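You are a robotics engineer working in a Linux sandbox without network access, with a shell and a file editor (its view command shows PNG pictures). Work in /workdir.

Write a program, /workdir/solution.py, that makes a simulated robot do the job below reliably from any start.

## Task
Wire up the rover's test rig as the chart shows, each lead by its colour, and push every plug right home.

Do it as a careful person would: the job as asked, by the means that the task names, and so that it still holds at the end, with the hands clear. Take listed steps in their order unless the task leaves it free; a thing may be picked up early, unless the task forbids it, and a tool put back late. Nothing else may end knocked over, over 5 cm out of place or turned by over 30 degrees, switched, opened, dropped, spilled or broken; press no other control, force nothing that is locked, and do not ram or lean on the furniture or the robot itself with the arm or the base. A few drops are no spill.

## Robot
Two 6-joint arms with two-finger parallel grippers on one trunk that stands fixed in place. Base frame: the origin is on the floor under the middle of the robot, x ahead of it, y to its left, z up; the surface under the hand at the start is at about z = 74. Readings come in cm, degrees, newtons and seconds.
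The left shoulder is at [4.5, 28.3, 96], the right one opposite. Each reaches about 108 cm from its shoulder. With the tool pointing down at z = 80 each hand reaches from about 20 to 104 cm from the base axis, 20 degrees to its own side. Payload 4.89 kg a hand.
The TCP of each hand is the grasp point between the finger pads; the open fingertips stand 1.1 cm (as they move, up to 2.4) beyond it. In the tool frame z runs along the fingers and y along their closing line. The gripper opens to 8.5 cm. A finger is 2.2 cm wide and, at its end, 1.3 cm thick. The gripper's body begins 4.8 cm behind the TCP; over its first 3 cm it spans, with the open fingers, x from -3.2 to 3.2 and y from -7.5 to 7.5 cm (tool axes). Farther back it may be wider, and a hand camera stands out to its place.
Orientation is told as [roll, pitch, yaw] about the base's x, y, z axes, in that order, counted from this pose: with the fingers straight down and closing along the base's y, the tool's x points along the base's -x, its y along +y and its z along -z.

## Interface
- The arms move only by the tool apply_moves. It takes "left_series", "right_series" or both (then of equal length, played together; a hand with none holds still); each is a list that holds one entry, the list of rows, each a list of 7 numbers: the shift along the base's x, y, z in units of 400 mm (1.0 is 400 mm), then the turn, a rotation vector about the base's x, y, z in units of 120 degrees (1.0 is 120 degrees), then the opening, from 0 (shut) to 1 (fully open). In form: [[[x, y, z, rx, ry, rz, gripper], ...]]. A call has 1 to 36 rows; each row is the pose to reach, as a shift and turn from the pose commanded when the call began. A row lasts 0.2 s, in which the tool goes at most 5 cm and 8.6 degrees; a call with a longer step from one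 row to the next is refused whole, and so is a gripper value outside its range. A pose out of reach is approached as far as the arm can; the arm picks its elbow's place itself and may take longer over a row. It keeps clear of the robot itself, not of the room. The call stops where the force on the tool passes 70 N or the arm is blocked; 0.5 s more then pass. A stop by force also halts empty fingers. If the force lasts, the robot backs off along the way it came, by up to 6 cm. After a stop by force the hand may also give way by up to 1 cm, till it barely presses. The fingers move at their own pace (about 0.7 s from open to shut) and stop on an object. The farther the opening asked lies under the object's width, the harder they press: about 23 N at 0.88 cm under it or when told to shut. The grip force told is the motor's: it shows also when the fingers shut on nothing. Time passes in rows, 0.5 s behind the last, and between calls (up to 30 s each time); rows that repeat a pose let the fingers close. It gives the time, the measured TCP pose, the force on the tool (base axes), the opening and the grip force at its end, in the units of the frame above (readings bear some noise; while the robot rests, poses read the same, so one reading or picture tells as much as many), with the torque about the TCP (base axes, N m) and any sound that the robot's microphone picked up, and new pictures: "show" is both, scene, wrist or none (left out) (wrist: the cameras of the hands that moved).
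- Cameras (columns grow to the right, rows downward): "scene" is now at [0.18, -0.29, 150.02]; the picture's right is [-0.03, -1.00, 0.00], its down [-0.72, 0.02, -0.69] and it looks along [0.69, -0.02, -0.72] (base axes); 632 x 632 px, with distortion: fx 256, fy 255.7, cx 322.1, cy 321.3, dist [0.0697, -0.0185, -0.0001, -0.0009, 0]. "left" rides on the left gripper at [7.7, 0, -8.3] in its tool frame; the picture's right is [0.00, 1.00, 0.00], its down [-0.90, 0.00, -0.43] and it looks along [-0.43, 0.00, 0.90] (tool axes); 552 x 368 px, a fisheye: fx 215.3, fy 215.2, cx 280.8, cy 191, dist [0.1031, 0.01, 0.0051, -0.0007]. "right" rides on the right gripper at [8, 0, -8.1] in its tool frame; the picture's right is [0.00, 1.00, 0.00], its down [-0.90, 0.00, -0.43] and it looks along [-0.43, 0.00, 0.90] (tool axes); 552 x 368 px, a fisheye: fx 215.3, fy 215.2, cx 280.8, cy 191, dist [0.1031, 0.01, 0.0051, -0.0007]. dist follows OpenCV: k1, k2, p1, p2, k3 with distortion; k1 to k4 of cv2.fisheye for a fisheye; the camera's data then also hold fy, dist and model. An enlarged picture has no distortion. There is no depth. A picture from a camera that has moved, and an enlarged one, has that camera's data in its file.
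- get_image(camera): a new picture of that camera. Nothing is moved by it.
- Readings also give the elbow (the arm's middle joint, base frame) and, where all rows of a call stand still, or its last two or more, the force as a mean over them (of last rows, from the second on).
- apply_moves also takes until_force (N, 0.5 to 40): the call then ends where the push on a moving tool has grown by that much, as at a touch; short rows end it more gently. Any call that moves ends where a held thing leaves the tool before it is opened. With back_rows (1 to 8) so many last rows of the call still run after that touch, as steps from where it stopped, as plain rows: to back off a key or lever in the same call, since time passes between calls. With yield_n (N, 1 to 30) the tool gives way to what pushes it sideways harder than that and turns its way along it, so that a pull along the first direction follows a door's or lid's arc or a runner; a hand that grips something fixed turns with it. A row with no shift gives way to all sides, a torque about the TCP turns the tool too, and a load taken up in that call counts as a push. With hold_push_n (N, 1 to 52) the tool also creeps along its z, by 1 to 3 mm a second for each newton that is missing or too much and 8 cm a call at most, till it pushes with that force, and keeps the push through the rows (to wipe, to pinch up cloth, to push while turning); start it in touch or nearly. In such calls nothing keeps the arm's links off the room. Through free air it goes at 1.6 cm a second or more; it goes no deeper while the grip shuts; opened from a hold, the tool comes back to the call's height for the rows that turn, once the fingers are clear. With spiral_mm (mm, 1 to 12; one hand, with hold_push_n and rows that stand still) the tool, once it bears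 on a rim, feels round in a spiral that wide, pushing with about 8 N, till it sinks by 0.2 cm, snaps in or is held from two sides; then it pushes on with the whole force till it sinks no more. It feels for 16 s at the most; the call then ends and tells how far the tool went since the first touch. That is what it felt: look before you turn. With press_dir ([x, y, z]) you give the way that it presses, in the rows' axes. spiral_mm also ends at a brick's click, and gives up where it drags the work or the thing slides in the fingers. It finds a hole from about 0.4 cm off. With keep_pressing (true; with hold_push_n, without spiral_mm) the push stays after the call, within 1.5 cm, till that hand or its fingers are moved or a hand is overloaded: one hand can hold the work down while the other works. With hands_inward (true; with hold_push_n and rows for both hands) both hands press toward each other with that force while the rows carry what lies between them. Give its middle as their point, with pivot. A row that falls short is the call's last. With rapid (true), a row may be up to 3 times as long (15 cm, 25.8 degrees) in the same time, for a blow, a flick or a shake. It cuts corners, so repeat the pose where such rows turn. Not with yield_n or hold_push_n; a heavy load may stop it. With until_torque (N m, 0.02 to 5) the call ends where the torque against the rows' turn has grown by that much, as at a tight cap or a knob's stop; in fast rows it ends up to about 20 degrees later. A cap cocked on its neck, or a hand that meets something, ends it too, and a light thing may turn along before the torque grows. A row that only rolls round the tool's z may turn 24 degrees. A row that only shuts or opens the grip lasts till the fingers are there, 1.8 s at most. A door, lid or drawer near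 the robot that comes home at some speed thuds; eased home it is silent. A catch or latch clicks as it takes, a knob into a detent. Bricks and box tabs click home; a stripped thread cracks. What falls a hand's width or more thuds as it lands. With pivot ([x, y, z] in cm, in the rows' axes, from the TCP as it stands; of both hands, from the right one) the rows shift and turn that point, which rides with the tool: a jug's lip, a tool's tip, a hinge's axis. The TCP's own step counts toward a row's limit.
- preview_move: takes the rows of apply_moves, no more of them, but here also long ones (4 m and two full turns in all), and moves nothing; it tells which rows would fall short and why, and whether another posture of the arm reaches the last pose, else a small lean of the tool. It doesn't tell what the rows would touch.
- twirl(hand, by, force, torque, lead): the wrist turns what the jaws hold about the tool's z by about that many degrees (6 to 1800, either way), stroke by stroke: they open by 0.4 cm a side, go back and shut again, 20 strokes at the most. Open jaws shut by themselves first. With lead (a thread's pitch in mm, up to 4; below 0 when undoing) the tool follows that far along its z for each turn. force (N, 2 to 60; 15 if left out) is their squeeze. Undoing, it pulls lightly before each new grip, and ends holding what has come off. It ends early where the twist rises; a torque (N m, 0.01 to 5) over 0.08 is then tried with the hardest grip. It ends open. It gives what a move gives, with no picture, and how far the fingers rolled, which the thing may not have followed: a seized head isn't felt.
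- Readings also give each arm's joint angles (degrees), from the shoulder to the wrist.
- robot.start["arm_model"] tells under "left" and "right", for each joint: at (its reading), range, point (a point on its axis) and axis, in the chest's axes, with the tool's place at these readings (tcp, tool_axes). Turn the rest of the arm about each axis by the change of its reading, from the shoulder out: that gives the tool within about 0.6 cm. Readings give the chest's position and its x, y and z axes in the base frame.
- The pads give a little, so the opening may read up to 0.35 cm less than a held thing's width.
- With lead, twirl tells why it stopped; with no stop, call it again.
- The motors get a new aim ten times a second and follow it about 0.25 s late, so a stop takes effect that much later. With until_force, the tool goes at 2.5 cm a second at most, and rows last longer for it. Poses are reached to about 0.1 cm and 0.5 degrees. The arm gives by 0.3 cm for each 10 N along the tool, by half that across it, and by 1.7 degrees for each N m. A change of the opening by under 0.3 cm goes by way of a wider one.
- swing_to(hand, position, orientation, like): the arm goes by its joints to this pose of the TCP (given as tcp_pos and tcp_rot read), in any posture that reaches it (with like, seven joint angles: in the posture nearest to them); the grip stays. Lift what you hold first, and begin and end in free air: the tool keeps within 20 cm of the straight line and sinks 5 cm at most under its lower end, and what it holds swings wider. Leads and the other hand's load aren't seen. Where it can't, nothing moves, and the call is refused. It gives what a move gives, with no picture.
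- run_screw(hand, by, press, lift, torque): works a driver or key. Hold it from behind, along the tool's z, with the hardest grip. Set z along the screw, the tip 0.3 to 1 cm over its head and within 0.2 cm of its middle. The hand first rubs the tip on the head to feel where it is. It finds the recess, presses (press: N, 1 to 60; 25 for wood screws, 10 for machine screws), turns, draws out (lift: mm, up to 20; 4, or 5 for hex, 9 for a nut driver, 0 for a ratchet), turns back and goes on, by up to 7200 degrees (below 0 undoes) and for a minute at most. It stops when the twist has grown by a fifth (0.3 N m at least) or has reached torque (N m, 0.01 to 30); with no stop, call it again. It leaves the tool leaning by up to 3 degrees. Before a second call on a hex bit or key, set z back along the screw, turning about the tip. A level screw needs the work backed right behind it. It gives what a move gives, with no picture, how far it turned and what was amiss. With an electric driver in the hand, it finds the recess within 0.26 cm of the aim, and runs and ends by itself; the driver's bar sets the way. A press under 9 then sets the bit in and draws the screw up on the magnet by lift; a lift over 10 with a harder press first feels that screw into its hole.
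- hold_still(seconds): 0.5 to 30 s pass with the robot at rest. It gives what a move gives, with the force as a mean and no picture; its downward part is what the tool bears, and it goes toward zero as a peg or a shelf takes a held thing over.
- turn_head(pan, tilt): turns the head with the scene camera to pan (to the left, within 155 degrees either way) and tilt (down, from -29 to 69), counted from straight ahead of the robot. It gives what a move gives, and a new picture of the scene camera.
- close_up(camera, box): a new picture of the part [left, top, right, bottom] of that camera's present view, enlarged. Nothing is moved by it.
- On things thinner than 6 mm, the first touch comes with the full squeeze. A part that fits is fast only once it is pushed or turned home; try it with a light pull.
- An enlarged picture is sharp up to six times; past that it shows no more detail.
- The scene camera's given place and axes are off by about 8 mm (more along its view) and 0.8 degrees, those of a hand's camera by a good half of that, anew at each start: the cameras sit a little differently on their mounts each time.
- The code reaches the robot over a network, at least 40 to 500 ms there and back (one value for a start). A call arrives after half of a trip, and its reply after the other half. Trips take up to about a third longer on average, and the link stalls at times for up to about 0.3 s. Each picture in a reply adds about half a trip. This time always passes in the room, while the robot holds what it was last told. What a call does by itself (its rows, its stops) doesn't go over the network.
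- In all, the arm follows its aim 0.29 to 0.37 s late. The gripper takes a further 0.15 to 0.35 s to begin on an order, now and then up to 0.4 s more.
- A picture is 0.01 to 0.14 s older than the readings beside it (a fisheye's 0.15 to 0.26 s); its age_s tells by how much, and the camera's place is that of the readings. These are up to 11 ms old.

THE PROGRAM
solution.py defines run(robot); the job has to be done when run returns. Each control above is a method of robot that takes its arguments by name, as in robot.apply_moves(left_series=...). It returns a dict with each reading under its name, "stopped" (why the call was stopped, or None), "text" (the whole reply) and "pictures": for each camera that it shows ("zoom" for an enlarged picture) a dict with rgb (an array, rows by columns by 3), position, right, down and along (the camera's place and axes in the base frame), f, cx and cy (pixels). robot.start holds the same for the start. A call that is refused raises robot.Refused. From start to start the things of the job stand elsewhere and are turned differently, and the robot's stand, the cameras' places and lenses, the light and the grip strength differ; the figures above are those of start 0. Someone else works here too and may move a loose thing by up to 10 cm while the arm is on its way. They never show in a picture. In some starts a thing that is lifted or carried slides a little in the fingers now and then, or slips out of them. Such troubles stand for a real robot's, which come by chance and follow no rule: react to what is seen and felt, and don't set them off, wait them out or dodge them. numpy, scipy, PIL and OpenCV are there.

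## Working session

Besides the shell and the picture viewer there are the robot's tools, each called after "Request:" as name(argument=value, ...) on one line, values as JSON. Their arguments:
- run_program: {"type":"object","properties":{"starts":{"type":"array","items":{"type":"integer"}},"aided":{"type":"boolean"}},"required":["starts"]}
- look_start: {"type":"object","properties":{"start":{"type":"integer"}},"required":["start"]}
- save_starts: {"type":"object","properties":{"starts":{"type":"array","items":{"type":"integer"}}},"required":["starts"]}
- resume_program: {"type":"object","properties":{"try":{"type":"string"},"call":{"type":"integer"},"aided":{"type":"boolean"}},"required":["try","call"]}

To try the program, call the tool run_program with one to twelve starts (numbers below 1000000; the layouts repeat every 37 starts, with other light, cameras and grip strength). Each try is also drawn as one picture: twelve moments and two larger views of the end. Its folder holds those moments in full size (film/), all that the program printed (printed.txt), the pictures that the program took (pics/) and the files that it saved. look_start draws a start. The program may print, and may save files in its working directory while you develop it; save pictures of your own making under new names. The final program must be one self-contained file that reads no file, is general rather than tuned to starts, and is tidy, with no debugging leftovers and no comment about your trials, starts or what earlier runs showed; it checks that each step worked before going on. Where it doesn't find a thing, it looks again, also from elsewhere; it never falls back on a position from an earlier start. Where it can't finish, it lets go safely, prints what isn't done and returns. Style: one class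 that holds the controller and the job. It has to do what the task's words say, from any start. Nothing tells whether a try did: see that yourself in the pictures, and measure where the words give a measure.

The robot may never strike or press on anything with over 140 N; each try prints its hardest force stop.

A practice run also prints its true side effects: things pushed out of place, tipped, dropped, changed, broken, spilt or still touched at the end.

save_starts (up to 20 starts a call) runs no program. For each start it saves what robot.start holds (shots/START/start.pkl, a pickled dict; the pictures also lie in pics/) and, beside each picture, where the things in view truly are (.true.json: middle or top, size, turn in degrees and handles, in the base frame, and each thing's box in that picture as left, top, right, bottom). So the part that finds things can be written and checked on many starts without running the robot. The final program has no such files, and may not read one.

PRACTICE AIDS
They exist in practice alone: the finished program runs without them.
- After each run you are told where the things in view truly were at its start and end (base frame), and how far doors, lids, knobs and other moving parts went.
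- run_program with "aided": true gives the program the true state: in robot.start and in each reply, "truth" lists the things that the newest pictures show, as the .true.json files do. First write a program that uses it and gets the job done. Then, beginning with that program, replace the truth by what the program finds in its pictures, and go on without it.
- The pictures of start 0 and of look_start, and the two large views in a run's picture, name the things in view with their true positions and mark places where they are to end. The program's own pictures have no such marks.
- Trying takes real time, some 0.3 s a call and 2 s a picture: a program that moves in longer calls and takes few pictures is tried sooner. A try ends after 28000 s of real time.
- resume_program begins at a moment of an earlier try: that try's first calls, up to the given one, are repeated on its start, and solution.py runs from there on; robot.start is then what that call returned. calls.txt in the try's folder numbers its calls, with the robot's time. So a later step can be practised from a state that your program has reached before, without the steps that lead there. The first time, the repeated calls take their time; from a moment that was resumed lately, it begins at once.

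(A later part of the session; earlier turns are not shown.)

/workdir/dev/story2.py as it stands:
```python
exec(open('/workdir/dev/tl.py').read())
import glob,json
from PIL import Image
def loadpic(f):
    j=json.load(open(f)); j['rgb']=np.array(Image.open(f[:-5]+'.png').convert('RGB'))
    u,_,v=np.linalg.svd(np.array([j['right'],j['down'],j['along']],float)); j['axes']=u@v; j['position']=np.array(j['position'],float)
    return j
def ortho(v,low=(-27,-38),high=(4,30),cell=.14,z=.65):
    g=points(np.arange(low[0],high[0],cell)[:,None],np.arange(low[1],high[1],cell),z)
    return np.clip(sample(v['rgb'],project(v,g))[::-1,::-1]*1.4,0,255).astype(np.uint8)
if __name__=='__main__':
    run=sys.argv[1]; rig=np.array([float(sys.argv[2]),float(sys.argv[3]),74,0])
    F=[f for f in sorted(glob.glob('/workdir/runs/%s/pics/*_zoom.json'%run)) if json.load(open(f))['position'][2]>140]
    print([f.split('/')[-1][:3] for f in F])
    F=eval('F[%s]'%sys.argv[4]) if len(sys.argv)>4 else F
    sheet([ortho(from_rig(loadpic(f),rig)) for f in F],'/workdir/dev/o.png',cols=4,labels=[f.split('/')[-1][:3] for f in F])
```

Request:
run_program(starts=[1057,1110,1111,1112,1113,1114,1115,1116,1117,1118,1119,1120], aided=true)

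```text
start 1057: the program ran to its end; ended at 952 s after 443 calls; force stops 0; side effects: none; picture: runs/036_start1057/film.png
truly, at the start (base frame, cm): white lead middle [61.9, -2.5, 74.3]; white plug middle [73.1, 3.4, 74.6], turned -75.0 degrees; white plug middle [74.6, -2.0, 74.6], turned -75.0 degrees; blue lead middle [58.9, 10.2, 74.3]; blue plug middle [71.0, 14.3, 74.6], turned -84.0 degrees; blue plug middle [71.6, 8.8, 74.6], turned -84.0 degrees; yellow lead middle [59.4, -25.4, 74.4]; yellow plug middle [70.2, -17.9, 74.6], turned -70.0 degrees; yellow plug middle [72.5, -24.7, 74.6], turned -73.0 degrees; green lead middle [65.6, -18.8, 74.3]; green plug middle [77.6, -14.2, 74.6], turned -80.0 degrees; green plug middle [78.5, -19.7, 74.6], turned -80.0 degrees; red lead middle [56.5, -40.1, 74.3]; red plug middle [67.5, -33.6, 74.6], turned -72.0 degrees; red plug middle [69.2, -38.9, 74.6], turned -72.0 degrees
truly, at the end (base frame, cm): white lead middle [71.2, 4.7, 75.3]; white plug middle [82.9, 14.0, 76.8], turned -90.0 degrees; white plug middle [82.9, -0.9, 76.8], turned -90.0 degrees; blue lead middle [70.8, 1.7, 75.4]; blue plug middle [82.9, 6.0, 76.8], turned -90.0 degrees; blue plug middle [82.9, -4.7, 76.8], turned -90.0 degrees; yellow lead middle [71.0, -15.3, 75.2]; yellow plug middle [83.1, -8.5, 76.8], turned -90.0 degrees; yellow plug middle [83.1, -23.0, 76.8], turned -90.0 degrees; green lead middle [71.3, -21.8, 75.3]; green plug middle [83.1, -12.3, 76.8], turned -90.0 degrees; green plug middle [83.1, -31.0, 76.8], turned -90.0 degrees; red lead middle [71.9, -27.6, 75.3]; red plug middle [83.0, -16.1, 76.8], turned -90.0 degrees; red plug middle [83.0, -39.0, 76.8], turned -90.0 degrees
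stress False throw False
All ten plugs are home.
t=951 []

start 1110: the program ran to its end; ended at 891 s after 443 calls; force stops 0; side effects: none; picture: runs/036_start1110/film.png
truly, at the start (base frame, cm): white lead middle [64.0, 4.8, 74.3]; white plug middle [75.2, 10.8, 74.6], turned -75.0 degrees; white plug middle [76.7, 5.4, 74.6], turned -75.0 degrees; blue lead middle [58.8, 17.6, 74.3]; blue plug middle [70.7, 22.2, 74.6], turned -82.0 degrees; blue plug middle [71.5, 16.6, 74.6], turned -82.0 degrees; yellow lead middle [62.9, -18.2, 74.3]; yellow plug middle [74.4, -12.3, 74.6], turned -76.0 degrees; yellow plug middle [75.8, -17.8, 74.6], turned -76.0 degrees; green lead middle [63.9, -5.0, 74.3]; green plug middle [75.9, -0.1, 74.6], turned -81.0 degrees; green plug middle [76.9, -5.7, 74.6], turned -81.0 degrees; red lead middle [64.9, -31.2, 74.3]; red plug middle [75.4, -24.0, 74.6], turned -68.0 degrees; red plug middle [77.5, -29.2, 74.6], turned -68.0 degrees
truly, at the end (base frame, cm): white lead middle [71.2, 14.7, 75.3]; white plug middle [82.9, 24.0, 76.8], turned -90.0 degrees; white plug middle [82.9, 9.1, 76.8], turned -90.0 degrees; blue lead middle [70.8, 11.7, 75.4]; blue plug middle [82.9, 16.0, 76.8], turned -90.0 degrees; blue plug middle [82.9, 5.3, 76.8], turned -90.0 degrees; yellow lead middle [71.2, -6.8, 75.3]; yellow plug middle [83.2, 1.5, 76.8], turned -90.0 degrees; yellow plug middle [83.1, -13.0, 76.8], turned -90.0 degrees; green lead middle [71.5, -10.3, 75.4]; green plug middle [83.1, -2.3, 76.8], turned -90.0 degrees; green plug middle [83.1, -21.0, 76.8], turned -90.0 degrees; red lead middle [71.9, -17.5, 75.4]; red plug middle [83.0, -6.1, 76.8], turned -90.0 degrees; red plug middle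 [83.0, -29.0, 76.8], turned -90.0 degrees
stress False throw False
All ten plugs are home.
t=891 ['CAMERA unit']

start 1111: the program ran to its end; ended at 821 s after 417 calls; force stops 0; side effects: none; picture: runs/036_start1111/film.png
truly, at the start (base frame, cm): white lead middle [61.3, 9.3, 74.3]; white plug middle [73.9, 11.3, 74.6], turned -93.0 degrees; white plug middle [73.6, 5.7, 74.6], turned -93.0 degrees; blue lead middle [57.8, 27.3, 74.3]; blue plug middle [70.5, 28.7, 74.6], turned -97.0 degrees; blue plug middle [69.9, 23.1, 74.6], turned -97.0 degrees; yellow lead middle [55.4, -13.8, 74.3]; yellow plug middle [68.2, -12.5, 74.6], turned -97.0 degrees; yellow plug middle [67.5, -18.1, 74.6], turned -97.0 degrees; green lead middle [58.6, -1.9, 74.3]; green plug middle [71.5, -1.2, 74.6], turned -100.0 degrees; green plug middle [70.6, -6.8, 74.6], turned -100.0 degrees; red lead middle [54.7, -22.2, 74.3]; red plug middle [67.4, -22.4, 74.6], turned -104.0 degrees; red plug middle [66.1, -27.9, 74.6], turned -104.0 degrees
truly, at the end (base frame, cm): white lead middle [66.1, 15.0, 75.3]; white plug middle [77.9, 24.0, 76.8], turned -90.0 degrees; white plug middle [77.9, 9.1, 76.8], turned -90.0 degrees; blue lead middle [65.9, 12.1, 75.4]; blue plug middle [77.9, 16.0, 76.8], turned -90.0 degrees; blue plug middle [77.9, 5.3, 76.8], turned -90.0 degrees; yellow lead middle [66.1, -6.7, 75.3]; yellow plug middle [78.1, 1.5, 76.8], turned -90.0 degrees; yellow plug middle [78.1, -13.0, 76.8], turned -90.0 degrees; green lead middle [66.6, -10.0, 75.2]; green plug middle [78.1, -2.3, 76.8], turned -90.0 degrees; green plug middle [78.1, -21.0, 76.8], turned -90.0 degrees; red lead middle [66.8, -17.5, 75.4]; red plug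 middle [78.0, -6.1, 76.8], turned -90.0 degrees; red plug middle [78.0, -29.0, 76.8], turned -90.0 degrees
stress False throw False
All ten plugs are home.
t=820 []

start 1112: the program ran to its end; ended at 884 s after 443 calls; force stops 0; side effects: none; picture: runs/036_start1112/film.png
truly, at the start (base frame, cm): white lead middle [60.7, 11.8, 74.3]; white plug middle [73.4, 11.4, 74.6], turned -105.0 degrees; white plug middle [72.0, 5.9, 74.6], turned -105.0 degrees; blue lead middle [56.9, 19.9, 74.3]; blue plug middle [69.1, 23.6, 74.6], turned -86.0 degrees; blue plug middle [69.5, 18.0, 74.6], turned -86.0 degrees; yellow lead middle [59.5, -15.7, 74.3]; yellow plug middle [71.4, -13.6, 74.6], turned -80.0 degrees; yellow plug middle [72.4, -19.1, 74.6], turned -80.0 degrees; green lead middle [57.5, 0.1, 74.3]; green plug middle [70.1, -3.0, 74.6], turned -116.0 degrees; green plug middle [67.6, -8.0, 74.6], turned -116.0 degrees; red lead middle [55.1, -27.9, 74.3]; red plug middle [65.3, -20.1, 74.7], turned -66.0 degrees; red plug middle [67.7, -25.2, 74.6], turned -65.0 degrees
truly, at the end (base frame, cm): white lead middle [66.3, 14.6, 75.3]; white plug middle [77.9, 24.0, 76.8], turned -90.0 degrees; white plug middle [77.9, 9.1, 76.8], turned -90.0 degrees; blue lead middle [65.8, 11.6, 75.4]; blue plug middle [77.9, 16.0, 76.8], turned -90.0 degrees; blue plug middle [77.9, 5.3, 76.8], turned -90.0 degrees; yellow lead middle [66.3, -4.3, 75.2]; yellow plug middle [78.2, 1.5, 76.8], turned -90.0 degrees; yellow plug middle [78.1, -13.0, 76.8], turned -90.0 degrees; green lead middle [66.3, -11.6, 75.3]; green plug middle [78.1, -2.3, 76.8], turned -90.0 degrees; green plug middle [78.1, -21.0, 76.8], turned -90.0 degrees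; red lead middle [66.9, -17.5, 75.4]; red plug middle [78.0, -6.1, 76.8], turned -90.0 degrees; red plug middle [78.0, -29.0, 76.8], turned -90.0 degrees
stress False throw False
All ten plugs are home.
t=884 []

start 1113: the program ran to its end; ended at 1021 s after 501 calls; force stops 0; side effects: none; picture: runs/036_start1113/film.png
truly, at the start (base frame, cm): white lead middle [59.9, 9.5, 74.4]; white plug middle [72.3, 7.1, 74.6], turned -111.0 degrees; white plug middle [70.3, 1.9, 74.6], turned -113.0 degrees; blue lead middle [59.4, 17.3, 74.4]; blue plug middle [72.0, 19.6, 74.6], turned -91.0 degrees; blue plug middle [71.6, 14.3, 74.6], turned -95.0 degrees; yellow lead middle [55.3, -21.8, 74.3]; yellow plug middle [66.5, -15.0, 74.6], turned -75.0 degrees; yellow plug middle [68.0, -20.7, 74.7], turned -70.0 degrees; green lead middle [57.3, -3.2, 74.3]; green plug middle [70.2, -2.9, 74.6], turned -101.0 degrees; green plug middle [69.1, -8.4, 74.6], turned -101.0 degrees; red lead middle [60.5, -26.6, 74.4]; red plug middle [72.2, -31.9, 74.6], turned -121.0 degrees; red plug middle [68.7, -36.2, 74.6], turned -126.0 degrees
truly, at the end (base frame, cm): white lead middle [66.2, 9.8, 75.3]; white plug middle [77.9, 19.0, 76.8], turned -90.0 degrees; white plug middle [77.9, 4.1, 76.8], turned -90.0 degrees; blue lead middle [65.8, 6.8, 75.4]; blue plug middle [77.9, 11.0, 76.8], turned -90.0 degrees; blue plug middle [77.9, 0.4, 76.8], turned -90.0 degrees; yellow lead middle [66.8, -11.4, 75.5]; yellow plug middle [78.1, -3.5, 76.8], turned -90.0 degrees; yellow plug middle [78.1, -18.0, 76.8], turned -90.0 degrees; green lead middle [66.5, -15.3, 75.3]; green plug middle [78.1, -7.3, 76.8], turned -90.0 degrees; green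 plug middle [78.2, -25.9, 76.8], turned -90.0 degrees; red lead middle [67.0, -21.2, 75.9]; red plug middle [78.0, -11.1, 76.8], turned -90.0 degrees; red plug middle [78.0, -34.0, 76.8], turned -90.0 degrees
stress False throw False
All ten plugs are home.
t=1021 ['CAM', 'CAM']

start 1114: the program ran to its end; ended at 1038 s after 466 calls; force stops 0; side effects: none; picture: runs/036_start1114/film.png
truly, at the start (base frame, cm): white lead middle [58.2, 8.3, 74.4]; white plug middle [68.2, 15.9, 74.6], turned -69.0 degrees; white plug middle [70.8, 11.0, 74.6], turned -67.0 degrees; blue lead middle [62.2, 27.9, 74.3]; blue plug middle [74.4, 31.9, 74.6], turned -84.0 degrees; blue plug middle [74.9, 26.3, 74.6], turned -84.0 degrees; yellow lead middle [58.0, -14.8, 74.3]; yellow plug middle [69.3, -8.6, 74.6], turned -74.0 degrees; yellow plug middle [70.9, -14.0, 74.6], turned -74.0 degrees; green lead middle [56.7, 3.3, 74.4]; green plug middle [69.6, 3.0, 74.6], turned -102.0 degrees; green plug middle [68.3, -2.5, 74.6], turned -105.0 degrees; red lead middle [62.3, -28.7, 74.3]; red plug middle [73.2, -22.1, 74.6], turned -72.0 degrees; red plug middle [75.0, -27.4, 74.6], turned -72.0 degrees
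truly, at the end (base frame, cm): white lead middle [66.2, 19.7, 75.3]; white plug middle [77.9, 29.0, 76.8], turned -90.0 degrees; white plug middle [77.9, 14.1, 76.8], turned -90.0 degrees; blue lead middle [65.8, 16.7, 75.4]; blue plug middle [77.9, 21.0, 76.8], turned -90.0 degrees; blue plug middle [77.9, 10.3, 76.8], turned -90.0 degrees; yellow lead middle [66.2, -1.9, 75.3]; yellow plug middle [78.1, 6.5, 76.8], turned -90.0 degrees; yellow plug middle [78.1, -8.0, 76.9], turned -90.0 degrees; green lead middle [66.6, -5.5, 75.4]; green plug middle [78.1, 2.7, 76.8], turned -90.0 degrees; green plug middle [78.2, -16.0, 76.8], turned -90.0 degrees; red lead middle [66.8, -12.5, 75.4]; red plug middle [78.0, -1.1, 76.8], turned -90.0 degrees; red plug middle [78.0, -24.0, 76.8], turned -90.0 degrees
stress False throw False
All ten plugs are home.
t=1038 []

start 1115: the program ran to its end; ended at 939 s after 454 calls; force stops 0; side effects: none; picture: runs/036_start1115/film.png
truly, at the start (base frame, cm): white lead middle [58.2, 18.3, 74.4]; white plug middle [70.6, 21.3, 74.6], turned -86.0 degrees; white plug middle [70.6, 15.8, 74.7], turned -90.0 degrees; blue lead middle [58.6, 30.9, 74.3]; blue plug middle [71.4, 31.3, 74.6], turned -101.0 degrees; blue plug middle [70.3, 25.8, 74.6], turned -101.0 degrees; yellow lead middle [63.8, -7.7, 74.3]; yellow plug middle [73.9, 0.2, 74.6], turned -65.0 degrees; yellow plug middle [76.3, -4.8, 74.6], turned -65.0 degrees; green lead middle [60.8, 13.9, 74.3]; green plug middle [73.8, 11.0, 74.6], turned -117.0 degrees; green plug middle [70.5, 6.1, 74.6], turned -107.0 degrees; red lead middle [60.5, -19.9, 74.3]; red plug middle [72.7, -16.3, 74.6], turned -86.0 degrees; red plug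 middle [73.1, -21.8, 74.6], turned -86.0 degrees
truly, at the end (base frame, cm): white lead middle [66.3, 24.4, 75.2]; white plug middle [77.9, 34.0, 76.8], turned -90.0 degrees; white plug middle [77.9, 19.1, 76.8], turned -90.0 degrees; blue lead middle [65.8, 21.7, 75.4]; blue plug middle [77.9, 26.0, 76.8], turned -90.0 degrees; blue plug middle [77.9, 15.3, 76.8], turned -90.0 degrees; yellow lead middle [66.2, 3.0, 75.3]; yellow plug middle [78.1, 11.5, 76.8], turned -90.0 degrees; yellow plug middle [78.1, -3.0, 76.8], turned -90.0 degrees; green lead middle [66.4, -0.7, 75.4]; green plug middle [78.1, 7.7, 76.8], turned -90.0 degrees; green plug middle [78.1, -11.0, 76.8], turned -90.0 degrees; red lead middle [66.9, -7.5, 75.4]; red plug middle [78.0, 3.9, 76.8], turned -90.0 degrees; red plug middle [78.0, -19.0, 76.8], turned -90.0 degrees
stress False throw False
All ten plugs are home.
t=938 []

start 1116: the program ran to its end; ended at 1103 s after 464 calls; force stops 0; side effects: none; picture: runs/036_start1116/film.png
truly, at the start (base frame, cm): white lead middle [56.6, 2.1, 74.3]; white plug middle [69.2, 3.6, 74.6], turned -96.0 degrees; white plug middle [68.6, -1.9, 74.6], turned -96.0 degrees; blue lead middle [55.0, 16.1, 74.3]; blue plug middle [67.7, 14.4, 74.6], turned -110.0 degrees; blue plug middle [65.8, 9.2, 74.6], turned -110.0 degrees; yellow lead middle [54.3, -26.0, 74.3]; yellow plug middle [66.6, -22.1, 74.6], turned -85.0 degrees; yellow plug middle [67.1, -27.7, 74.6], turned -85.0 degrees; green lead middle [56.7, -10.1, 74.3]; green plug middle [69.0, -6.1, 74.6], turned -84.0 degrees; green plug middle [69.6, -11.6, 74.6], turned -84.0 degrees; red lead middle [57.2, -40.1, 74.3]; red plug middle [69.5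, -36.9, 74.6], turned -88.0 degrees; red plug middle [69.7, -42.5, 74.6], turned -88.0 degrees
truly, at the end (base frame, cm): white lead middle [61.2, 4.9, 75.3]; white plug middle [72.9, 14.0, 76.8], turned -90.0 degrees; white plug middle [72.9, -0.9, 76.8], turned -90.0 degrees; blue lead middle [60.8, 1.9, 75.4]; blue plug middle [72.9, 6.0, 76.8], turned -90.0 degrees; blue plug middle [72.9, -4.7, 76.8], turned -90.0 degrees; yellow lead middle [61.1, -16.6, 75.4]; yellow plug middle [73.2, -8.5, 76.8], turned -90.0 degrees; yellow plug middle [73.1, -23.0, 76.8], turned -90.0 degrees; green lead middle [61.8, -19.4, 75.2]; green plug middle [73.1, -12.3, 76.8], turned -90.0 degrees; green plug middle [73.1, -31.0, 76.8], turned -90.0 degrees; red lead middle [61.8, -27.4, 75.5]; red plug middle [73.0, -16.1, 76.8], turned -90.0 degrees; red plug middle [73.0, -39.0, 76.8], turned -90.0 degrees
stress False throw False
All ten plugs are home.
t=1102 []

start 1117: the program ran to its end; ended at 957 s after 456 calls; force stops 0; side effects: none; picture: runs/036_start1117/film.png
truly, at the start (base frame, cm): white lead middle [71.2, 21.1, 74.3]; white plug middle [83.9, 20.9, 74.6], turned -103.0 degrees; white plug middle [82.6, 15.5, 74.6], turned -103.0 degrees; blue lead middle [63.0, 25.7, 74.4]; blue plug middle [75.8, 25.7, 74.6], turned -103.0 degrees; blue plug middle [74.5, 20.2, 74.6], turned -104.0 degrees; yellow lead middle [63.0, -8.5, 74.3]; yellow plug middle [75.6, -2.3, 74.6], turned -67.0 degrees; yellow plug middle [73.4, -5.7, 74.6], turned -52.0 degrees; green lead middle [72.6, 3.3, 74.3]; green plug middle [84.4, 2.9, 74.6], turned -89.0 degrees; green plug middle [84.5, -2.7, 74.6], turned -89.0 degrees; red lead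 middle [72.1, -15.8, 74.3]; red plug middle [84.8, -14.1, 74.6], turned -95.0 degrees; red plug middle [84.1, -19.5, 74.6], turned -100.0 degrees
truly, at the end (base frame, cm): white lead middle [76.0, 26.6, 75.4]; white plug middle [87.9, 34.0, 76.8], turned -90.0 degrees; white plug middle [87.9, 19.1, 76.8], turned -90.0 degrees; blue lead middle [75.7, 20.1, 75.3]; blue plug middle [87.9, 26.0, 76.8], turned -90.0 degrees; blue plug middle [87.9, 15.3, 76.8], turned -90.0 degrees; yellow lead middle [76.0, 3.6, 75.3]; yellow plug middle [88.1, 11.5, 76.8], turned -90.0 degrees; yellow plug middle [88.1, -3.0, 76.8], turned -90.0 degrees; green lead middle [77.0, 0.9, 75.3]; green plug middle [88.1, 7.7, 76.8], turned -90.0 degrees; green plug middle [88.1, -11.0, 76.8], turned -90.0 degrees; red lead middle [76.8, -7.5, 75.4]; red plug middle [88.0, 3.9, 76.8], turned -89.0 degrees; red plug middle [88.0, -19.0, 76.8], turned -90.0 degrees
stress False throw False
All ten plugs are home.
t=956 []

start 1118: the program ran to its end; ended at 1019 s after 465 calls; force stops 0; side effects: none; picture: runs/036_start1118/film.png
truly, at the start (base frame, cm): white lead middle [60.3, 21.9, 74.3]; white plug middle [73.1, 22.1, 74.6], turned -101.0 degrees; white plug middle [72.0, 16.6, 74.6], turned -101.0 degrees; blue lead middle [60.9, 33.6, 74.3]; blue plug middle [73.6, 32.1, 74.6], turned -109.0 degrees; blue plug middle [71.8, 26.8, 74.6], turned -109.0 degrees; yellow lead middle [62.0, 2.3, 74.3]; yellow plug middle [74.5, -1.1, 74.6], turned -118.0 degrees; yellow plug middle [71.9, -6.1, 74.6], turned -118.0 degrees; green lead middle [59.2, 10.7, 74.3]; green plug middle [72.2, 10.3, 74.6], turned -104.0 degrees; green plug middle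 [70.8, 4.9, 74.6], turned -104.0 degrees; red lead middle [58.3, -15.6, 74.3]; red plug middle [71.1, -16.4, 74.6], turned -106.0 degrees; red plug middle [69.5, -21.8, 74.6], turned -106.0 degrees
truly, at the end (base frame, cm): white lead middle [66.2, 24.7, 75.3]; white plug middle [77.9, 34.0, 76.8], turned -90.0 degrees; white plug middle [77.9, 19.1, 76.8], turned -90.0 degrees; blue lead middle [65.8, 21.7, 75.4]; blue plug middle [77.9, 26.0, 76.8], turned -90.0 degrees; blue plug middle [77.9, 15.3, 76.8], turned -90.0 degrees; yellow lead middle [66.1, 3.4, 75.3]; yellow plug middle [78.1, 11.5, 76.8], turned -90.0 degrees; yellow plug middle [78.1, -3.0, 76.8], turned -90.0 degrees; green lead middle [66.7, 0.3, 75.2]; green plug middle [78.1, 7.7, 76.8], turned -90.0 degrees; green plug middle [78.1, -11.0, 76.8], turned -90.0 degrees; red lead middle [66.8, -7.4, 75.4]; red plug middle [78.0, 3.9, 76.8], turned -90.0 degrees; red plug middle [78.0, -19.0, 76.8], turned -90.0 degrees
stress False throw False
All ten plugs are home.
t=1019 []

start 1119: the program ran to its end; ended at 980 s after 488 calls; force stops 0; side effects: none; picture: runs/036_start1119/film.png
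truly, at the start (base frame, cm): white lead middle [61.4, 18.9, 74.4]; white plug middle [73.9, 15.0, 74.6], turned -118.0 degrees; white plug middle [70.4, 10.4, 74.6], turned -117.0 degrees; blue lead middle [57.4, 23.4, 74.3]; blue plug middle [69.8, 26.8, 74.6], turned -87.0 degrees; blue plug middle [69.9, 21.8, 74.7], turned -85.0 degrees; yellow lead middle [66.7, -8.3, 74.3]; yellow plug middle [79.0, -4.4, 74.6], turned -85.0 degrees; yellow plug middle [79.5, -10.0, 74.6], turned -85.0 degrees; green lead middle [66.0, 4.2, 74.3]; green plug middle [78.2, 9.5, 74.6], turned -89.0 degrees; green plug middle [78.3, 3.9, 74.6], turned -89.0 degrees; red lead middle [57.2, -24.8, 74.3]; red plug middle [69.0, -19.8, 74.6], turned -80.0 degrees; red plug middle [70.0, -25.3, 74.6], turned -80.0 degrees
truly, at the end (base frame, cm): white lead middle [71.3, 19.7, 75.3]; white plug middle [82.9, 29.0, 76.8], turned -90.0 degrees; white plug middle [83.0, 14.1, 76.8], turned -90.0 degrees; blue lead middle [70.8, 16.6, 75.4]; blue plug middle [82.9, 21.0, 76.8], turned -90.0 degrees; blue plug middle [82.9, 10.3, 76.8], turned -90.0 degrees; yellow lead middle [71.3, -2.3, 75.3]; yellow plug middle [83.1, 6.5, 76.8], turned -90.0 degrees; yellow plug middle [83.1, -8.0, 76.8], turned -90.0 degrees; green lead middle [71.4, -6.0, 75.3]; green plug middle [83.1, 2.7, 76.8], turned -90.0 degrees; green plug middle [83.1, -16.0, 76.8], turned -90.0 degrees; red lead middle [71.9, -12.5, 75.4]; red plug middle [83.0, -1.1, 76.8], turned -90.0 degrees; red plug middle [83.0, -24.0, 76.8], turned -90.0 degrees
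stress False throw False
All ten plugs are home.
t=980 ['CAM', 'CAM', 'CAM']

start 1120: the program ran to its end; ended at 904 s after 454 calls; force stops 0; side effects: none; picture: runs/036_start1120/film.png
truly, at the start (base frame, cm): white lead middle [68.9, -4.4, 74.3]; white plug middle [79.8, 2.1, 74.6], turned -72.0 degrees; white plug middle [81.6, -3.2, 74.6], turned -72.0 degrees; blue lead middle [68.9, 17.5, 74.3]; blue plug middle [81.5, 19.3, 74.6], turned -95.0 degrees; blue plug middle [81.0, 13.7, 74.6], turned -95.0 degrees; yellow lead middle [60.9, -12.2, 74.3]; yellow plug middle [73.8, -13.2, 74.6], turned -107.0 degrees; yellow plug middle [72.1, -18.5, 74.7], turned -107.0 degrees; green lead middle [72.7, -18.5, 74.3]; green plug middle [85.2, -15.1, 74.6], turned -87.0 degrees; green plug middle [85.4, -20.7, 74.6], turned -87.0 degrees; red lead middle [59.8, -30.7, 74.2]; red plug middle [71.4, -25.2, 74.6], turned -77.0 degrees; red plug middle [72.6, -30.7, 74.6], turned -77.0 degrees
truly, at the end (base frame, cm): white lead middle [76.1, 5.7, 75.2]; white plug middle [87.9, 14.0, 76.8], turned -90.0 degrees; white plug middle [87.9, -0.8, 76.8], turned -90.0 degrees; blue lead middle [75.7, 0.4, 75.4]; blue plug middle [87.9, 6.0, 76.8], turned -90.0 degrees; blue plug middle [88.0, -4.6, 76.8], turned -90.0 degrees; yellow lead middle [76.0, -15.4, 75.3]; yellow plug middle [88.2, -8.4, 76.8], turned -90.0 degrees; yellow plug middle [88.1, -22.9, 76.8], turned -90.0 degrees; green lead middle [76.3, -21.9, 75.3]; green plug middle [88.2, -12.3, 76.8], turned -90.0 degrees; green plug middle [88.2, -31.0, 76.8], turned -90.0 degrees; red lead middle [76.9, -27.3, 75.4]; red plug middle [88.0, -16.1, 76.8], turned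 -90.0 degrees; red plug middle [88.0, -39.0, 76.8], turned -90.0 degrees
stress False throw False
All ten plugs are home.
t=904 []
```

```bash
cd /workdir/dev; cat first.py; ls ../runs/031_start20 ../runs/031_start20/pics | head -60; cat ../start0/pics/000_scene.json | head -c 1500
```

```text
exec(open('/workdir/dev/story2.py').read().split("if __name__")[0])
import re
runs=sorted(glob.glob('/workdir/runs/031_*'))
ims=[];lab=[]
for r in runs:
    F=[f for f in sorted(glob.glob(r+'/pics/*_zoom.json')) if json.load(open(f))['position'][2]>140]
    v=loadpic(F[1]); im=np.clip(v['rgb']*1.3,0,255).astype(np.uint8); h=im.shape[0]
    ims.append(im[:int(h*.76)]); lab.append(r[-2:])
sheet(ims,'o.png',cols=3,labels=lab)
../runs/031_start20:
calls.txt
film
film.png
pics
printed.txt
solution.py

../runs/031_start20/pics:
000_left.json
000_left.png
000_right.json
000_right.png
000_scene.json
000_scene.png
003_scene.json
003_scene.png
005_left.json
005_left.png
008_zoom.json
008_zoom.png
010_zoom.json
010_zoom.png
013_zoom.json
013_zoom.png
015_zoom.json
015_zoom.png
018_zoom.json
018_zoom.png
020_zoom.json
020_zoom.png
024_zoom.json
024_zoom.png
027_zoom.json
027_zoom.png
029_zoom.json
029_zoom.png
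032_zoom.json
032_zoom.png
034_zoom.json
034_zoom.png
037_zoom.json
037_zoom.png
039_zoom.json
039_zoom.png
040_zoom.json
040_zoom.png
044_zoom.json
044_zoom.png
052_zoom.json
052_zoom.png
060_zoom.json
060_zoom.png
078_zoom.json
078_zoom.png
081_zoom.json
081_zoom.png
089_zoom.json
089_zoom.png
095_zoom.json
{"position": [0.18, -0.29, 150.02], "right": [-0.0326, -0.9995, 0.0], "down": [-0.7186, 0.0235, -0.695], "along": [0.6946, -0.0227, -0.719], "f": 256.0, "cx": 322.1, "cy": 321.3, "fy": 255.7, "dist": [0.0697, -0.0185, -0.0001, -0.0009, 0], "model": "radial", "age_s": 0.03}
```

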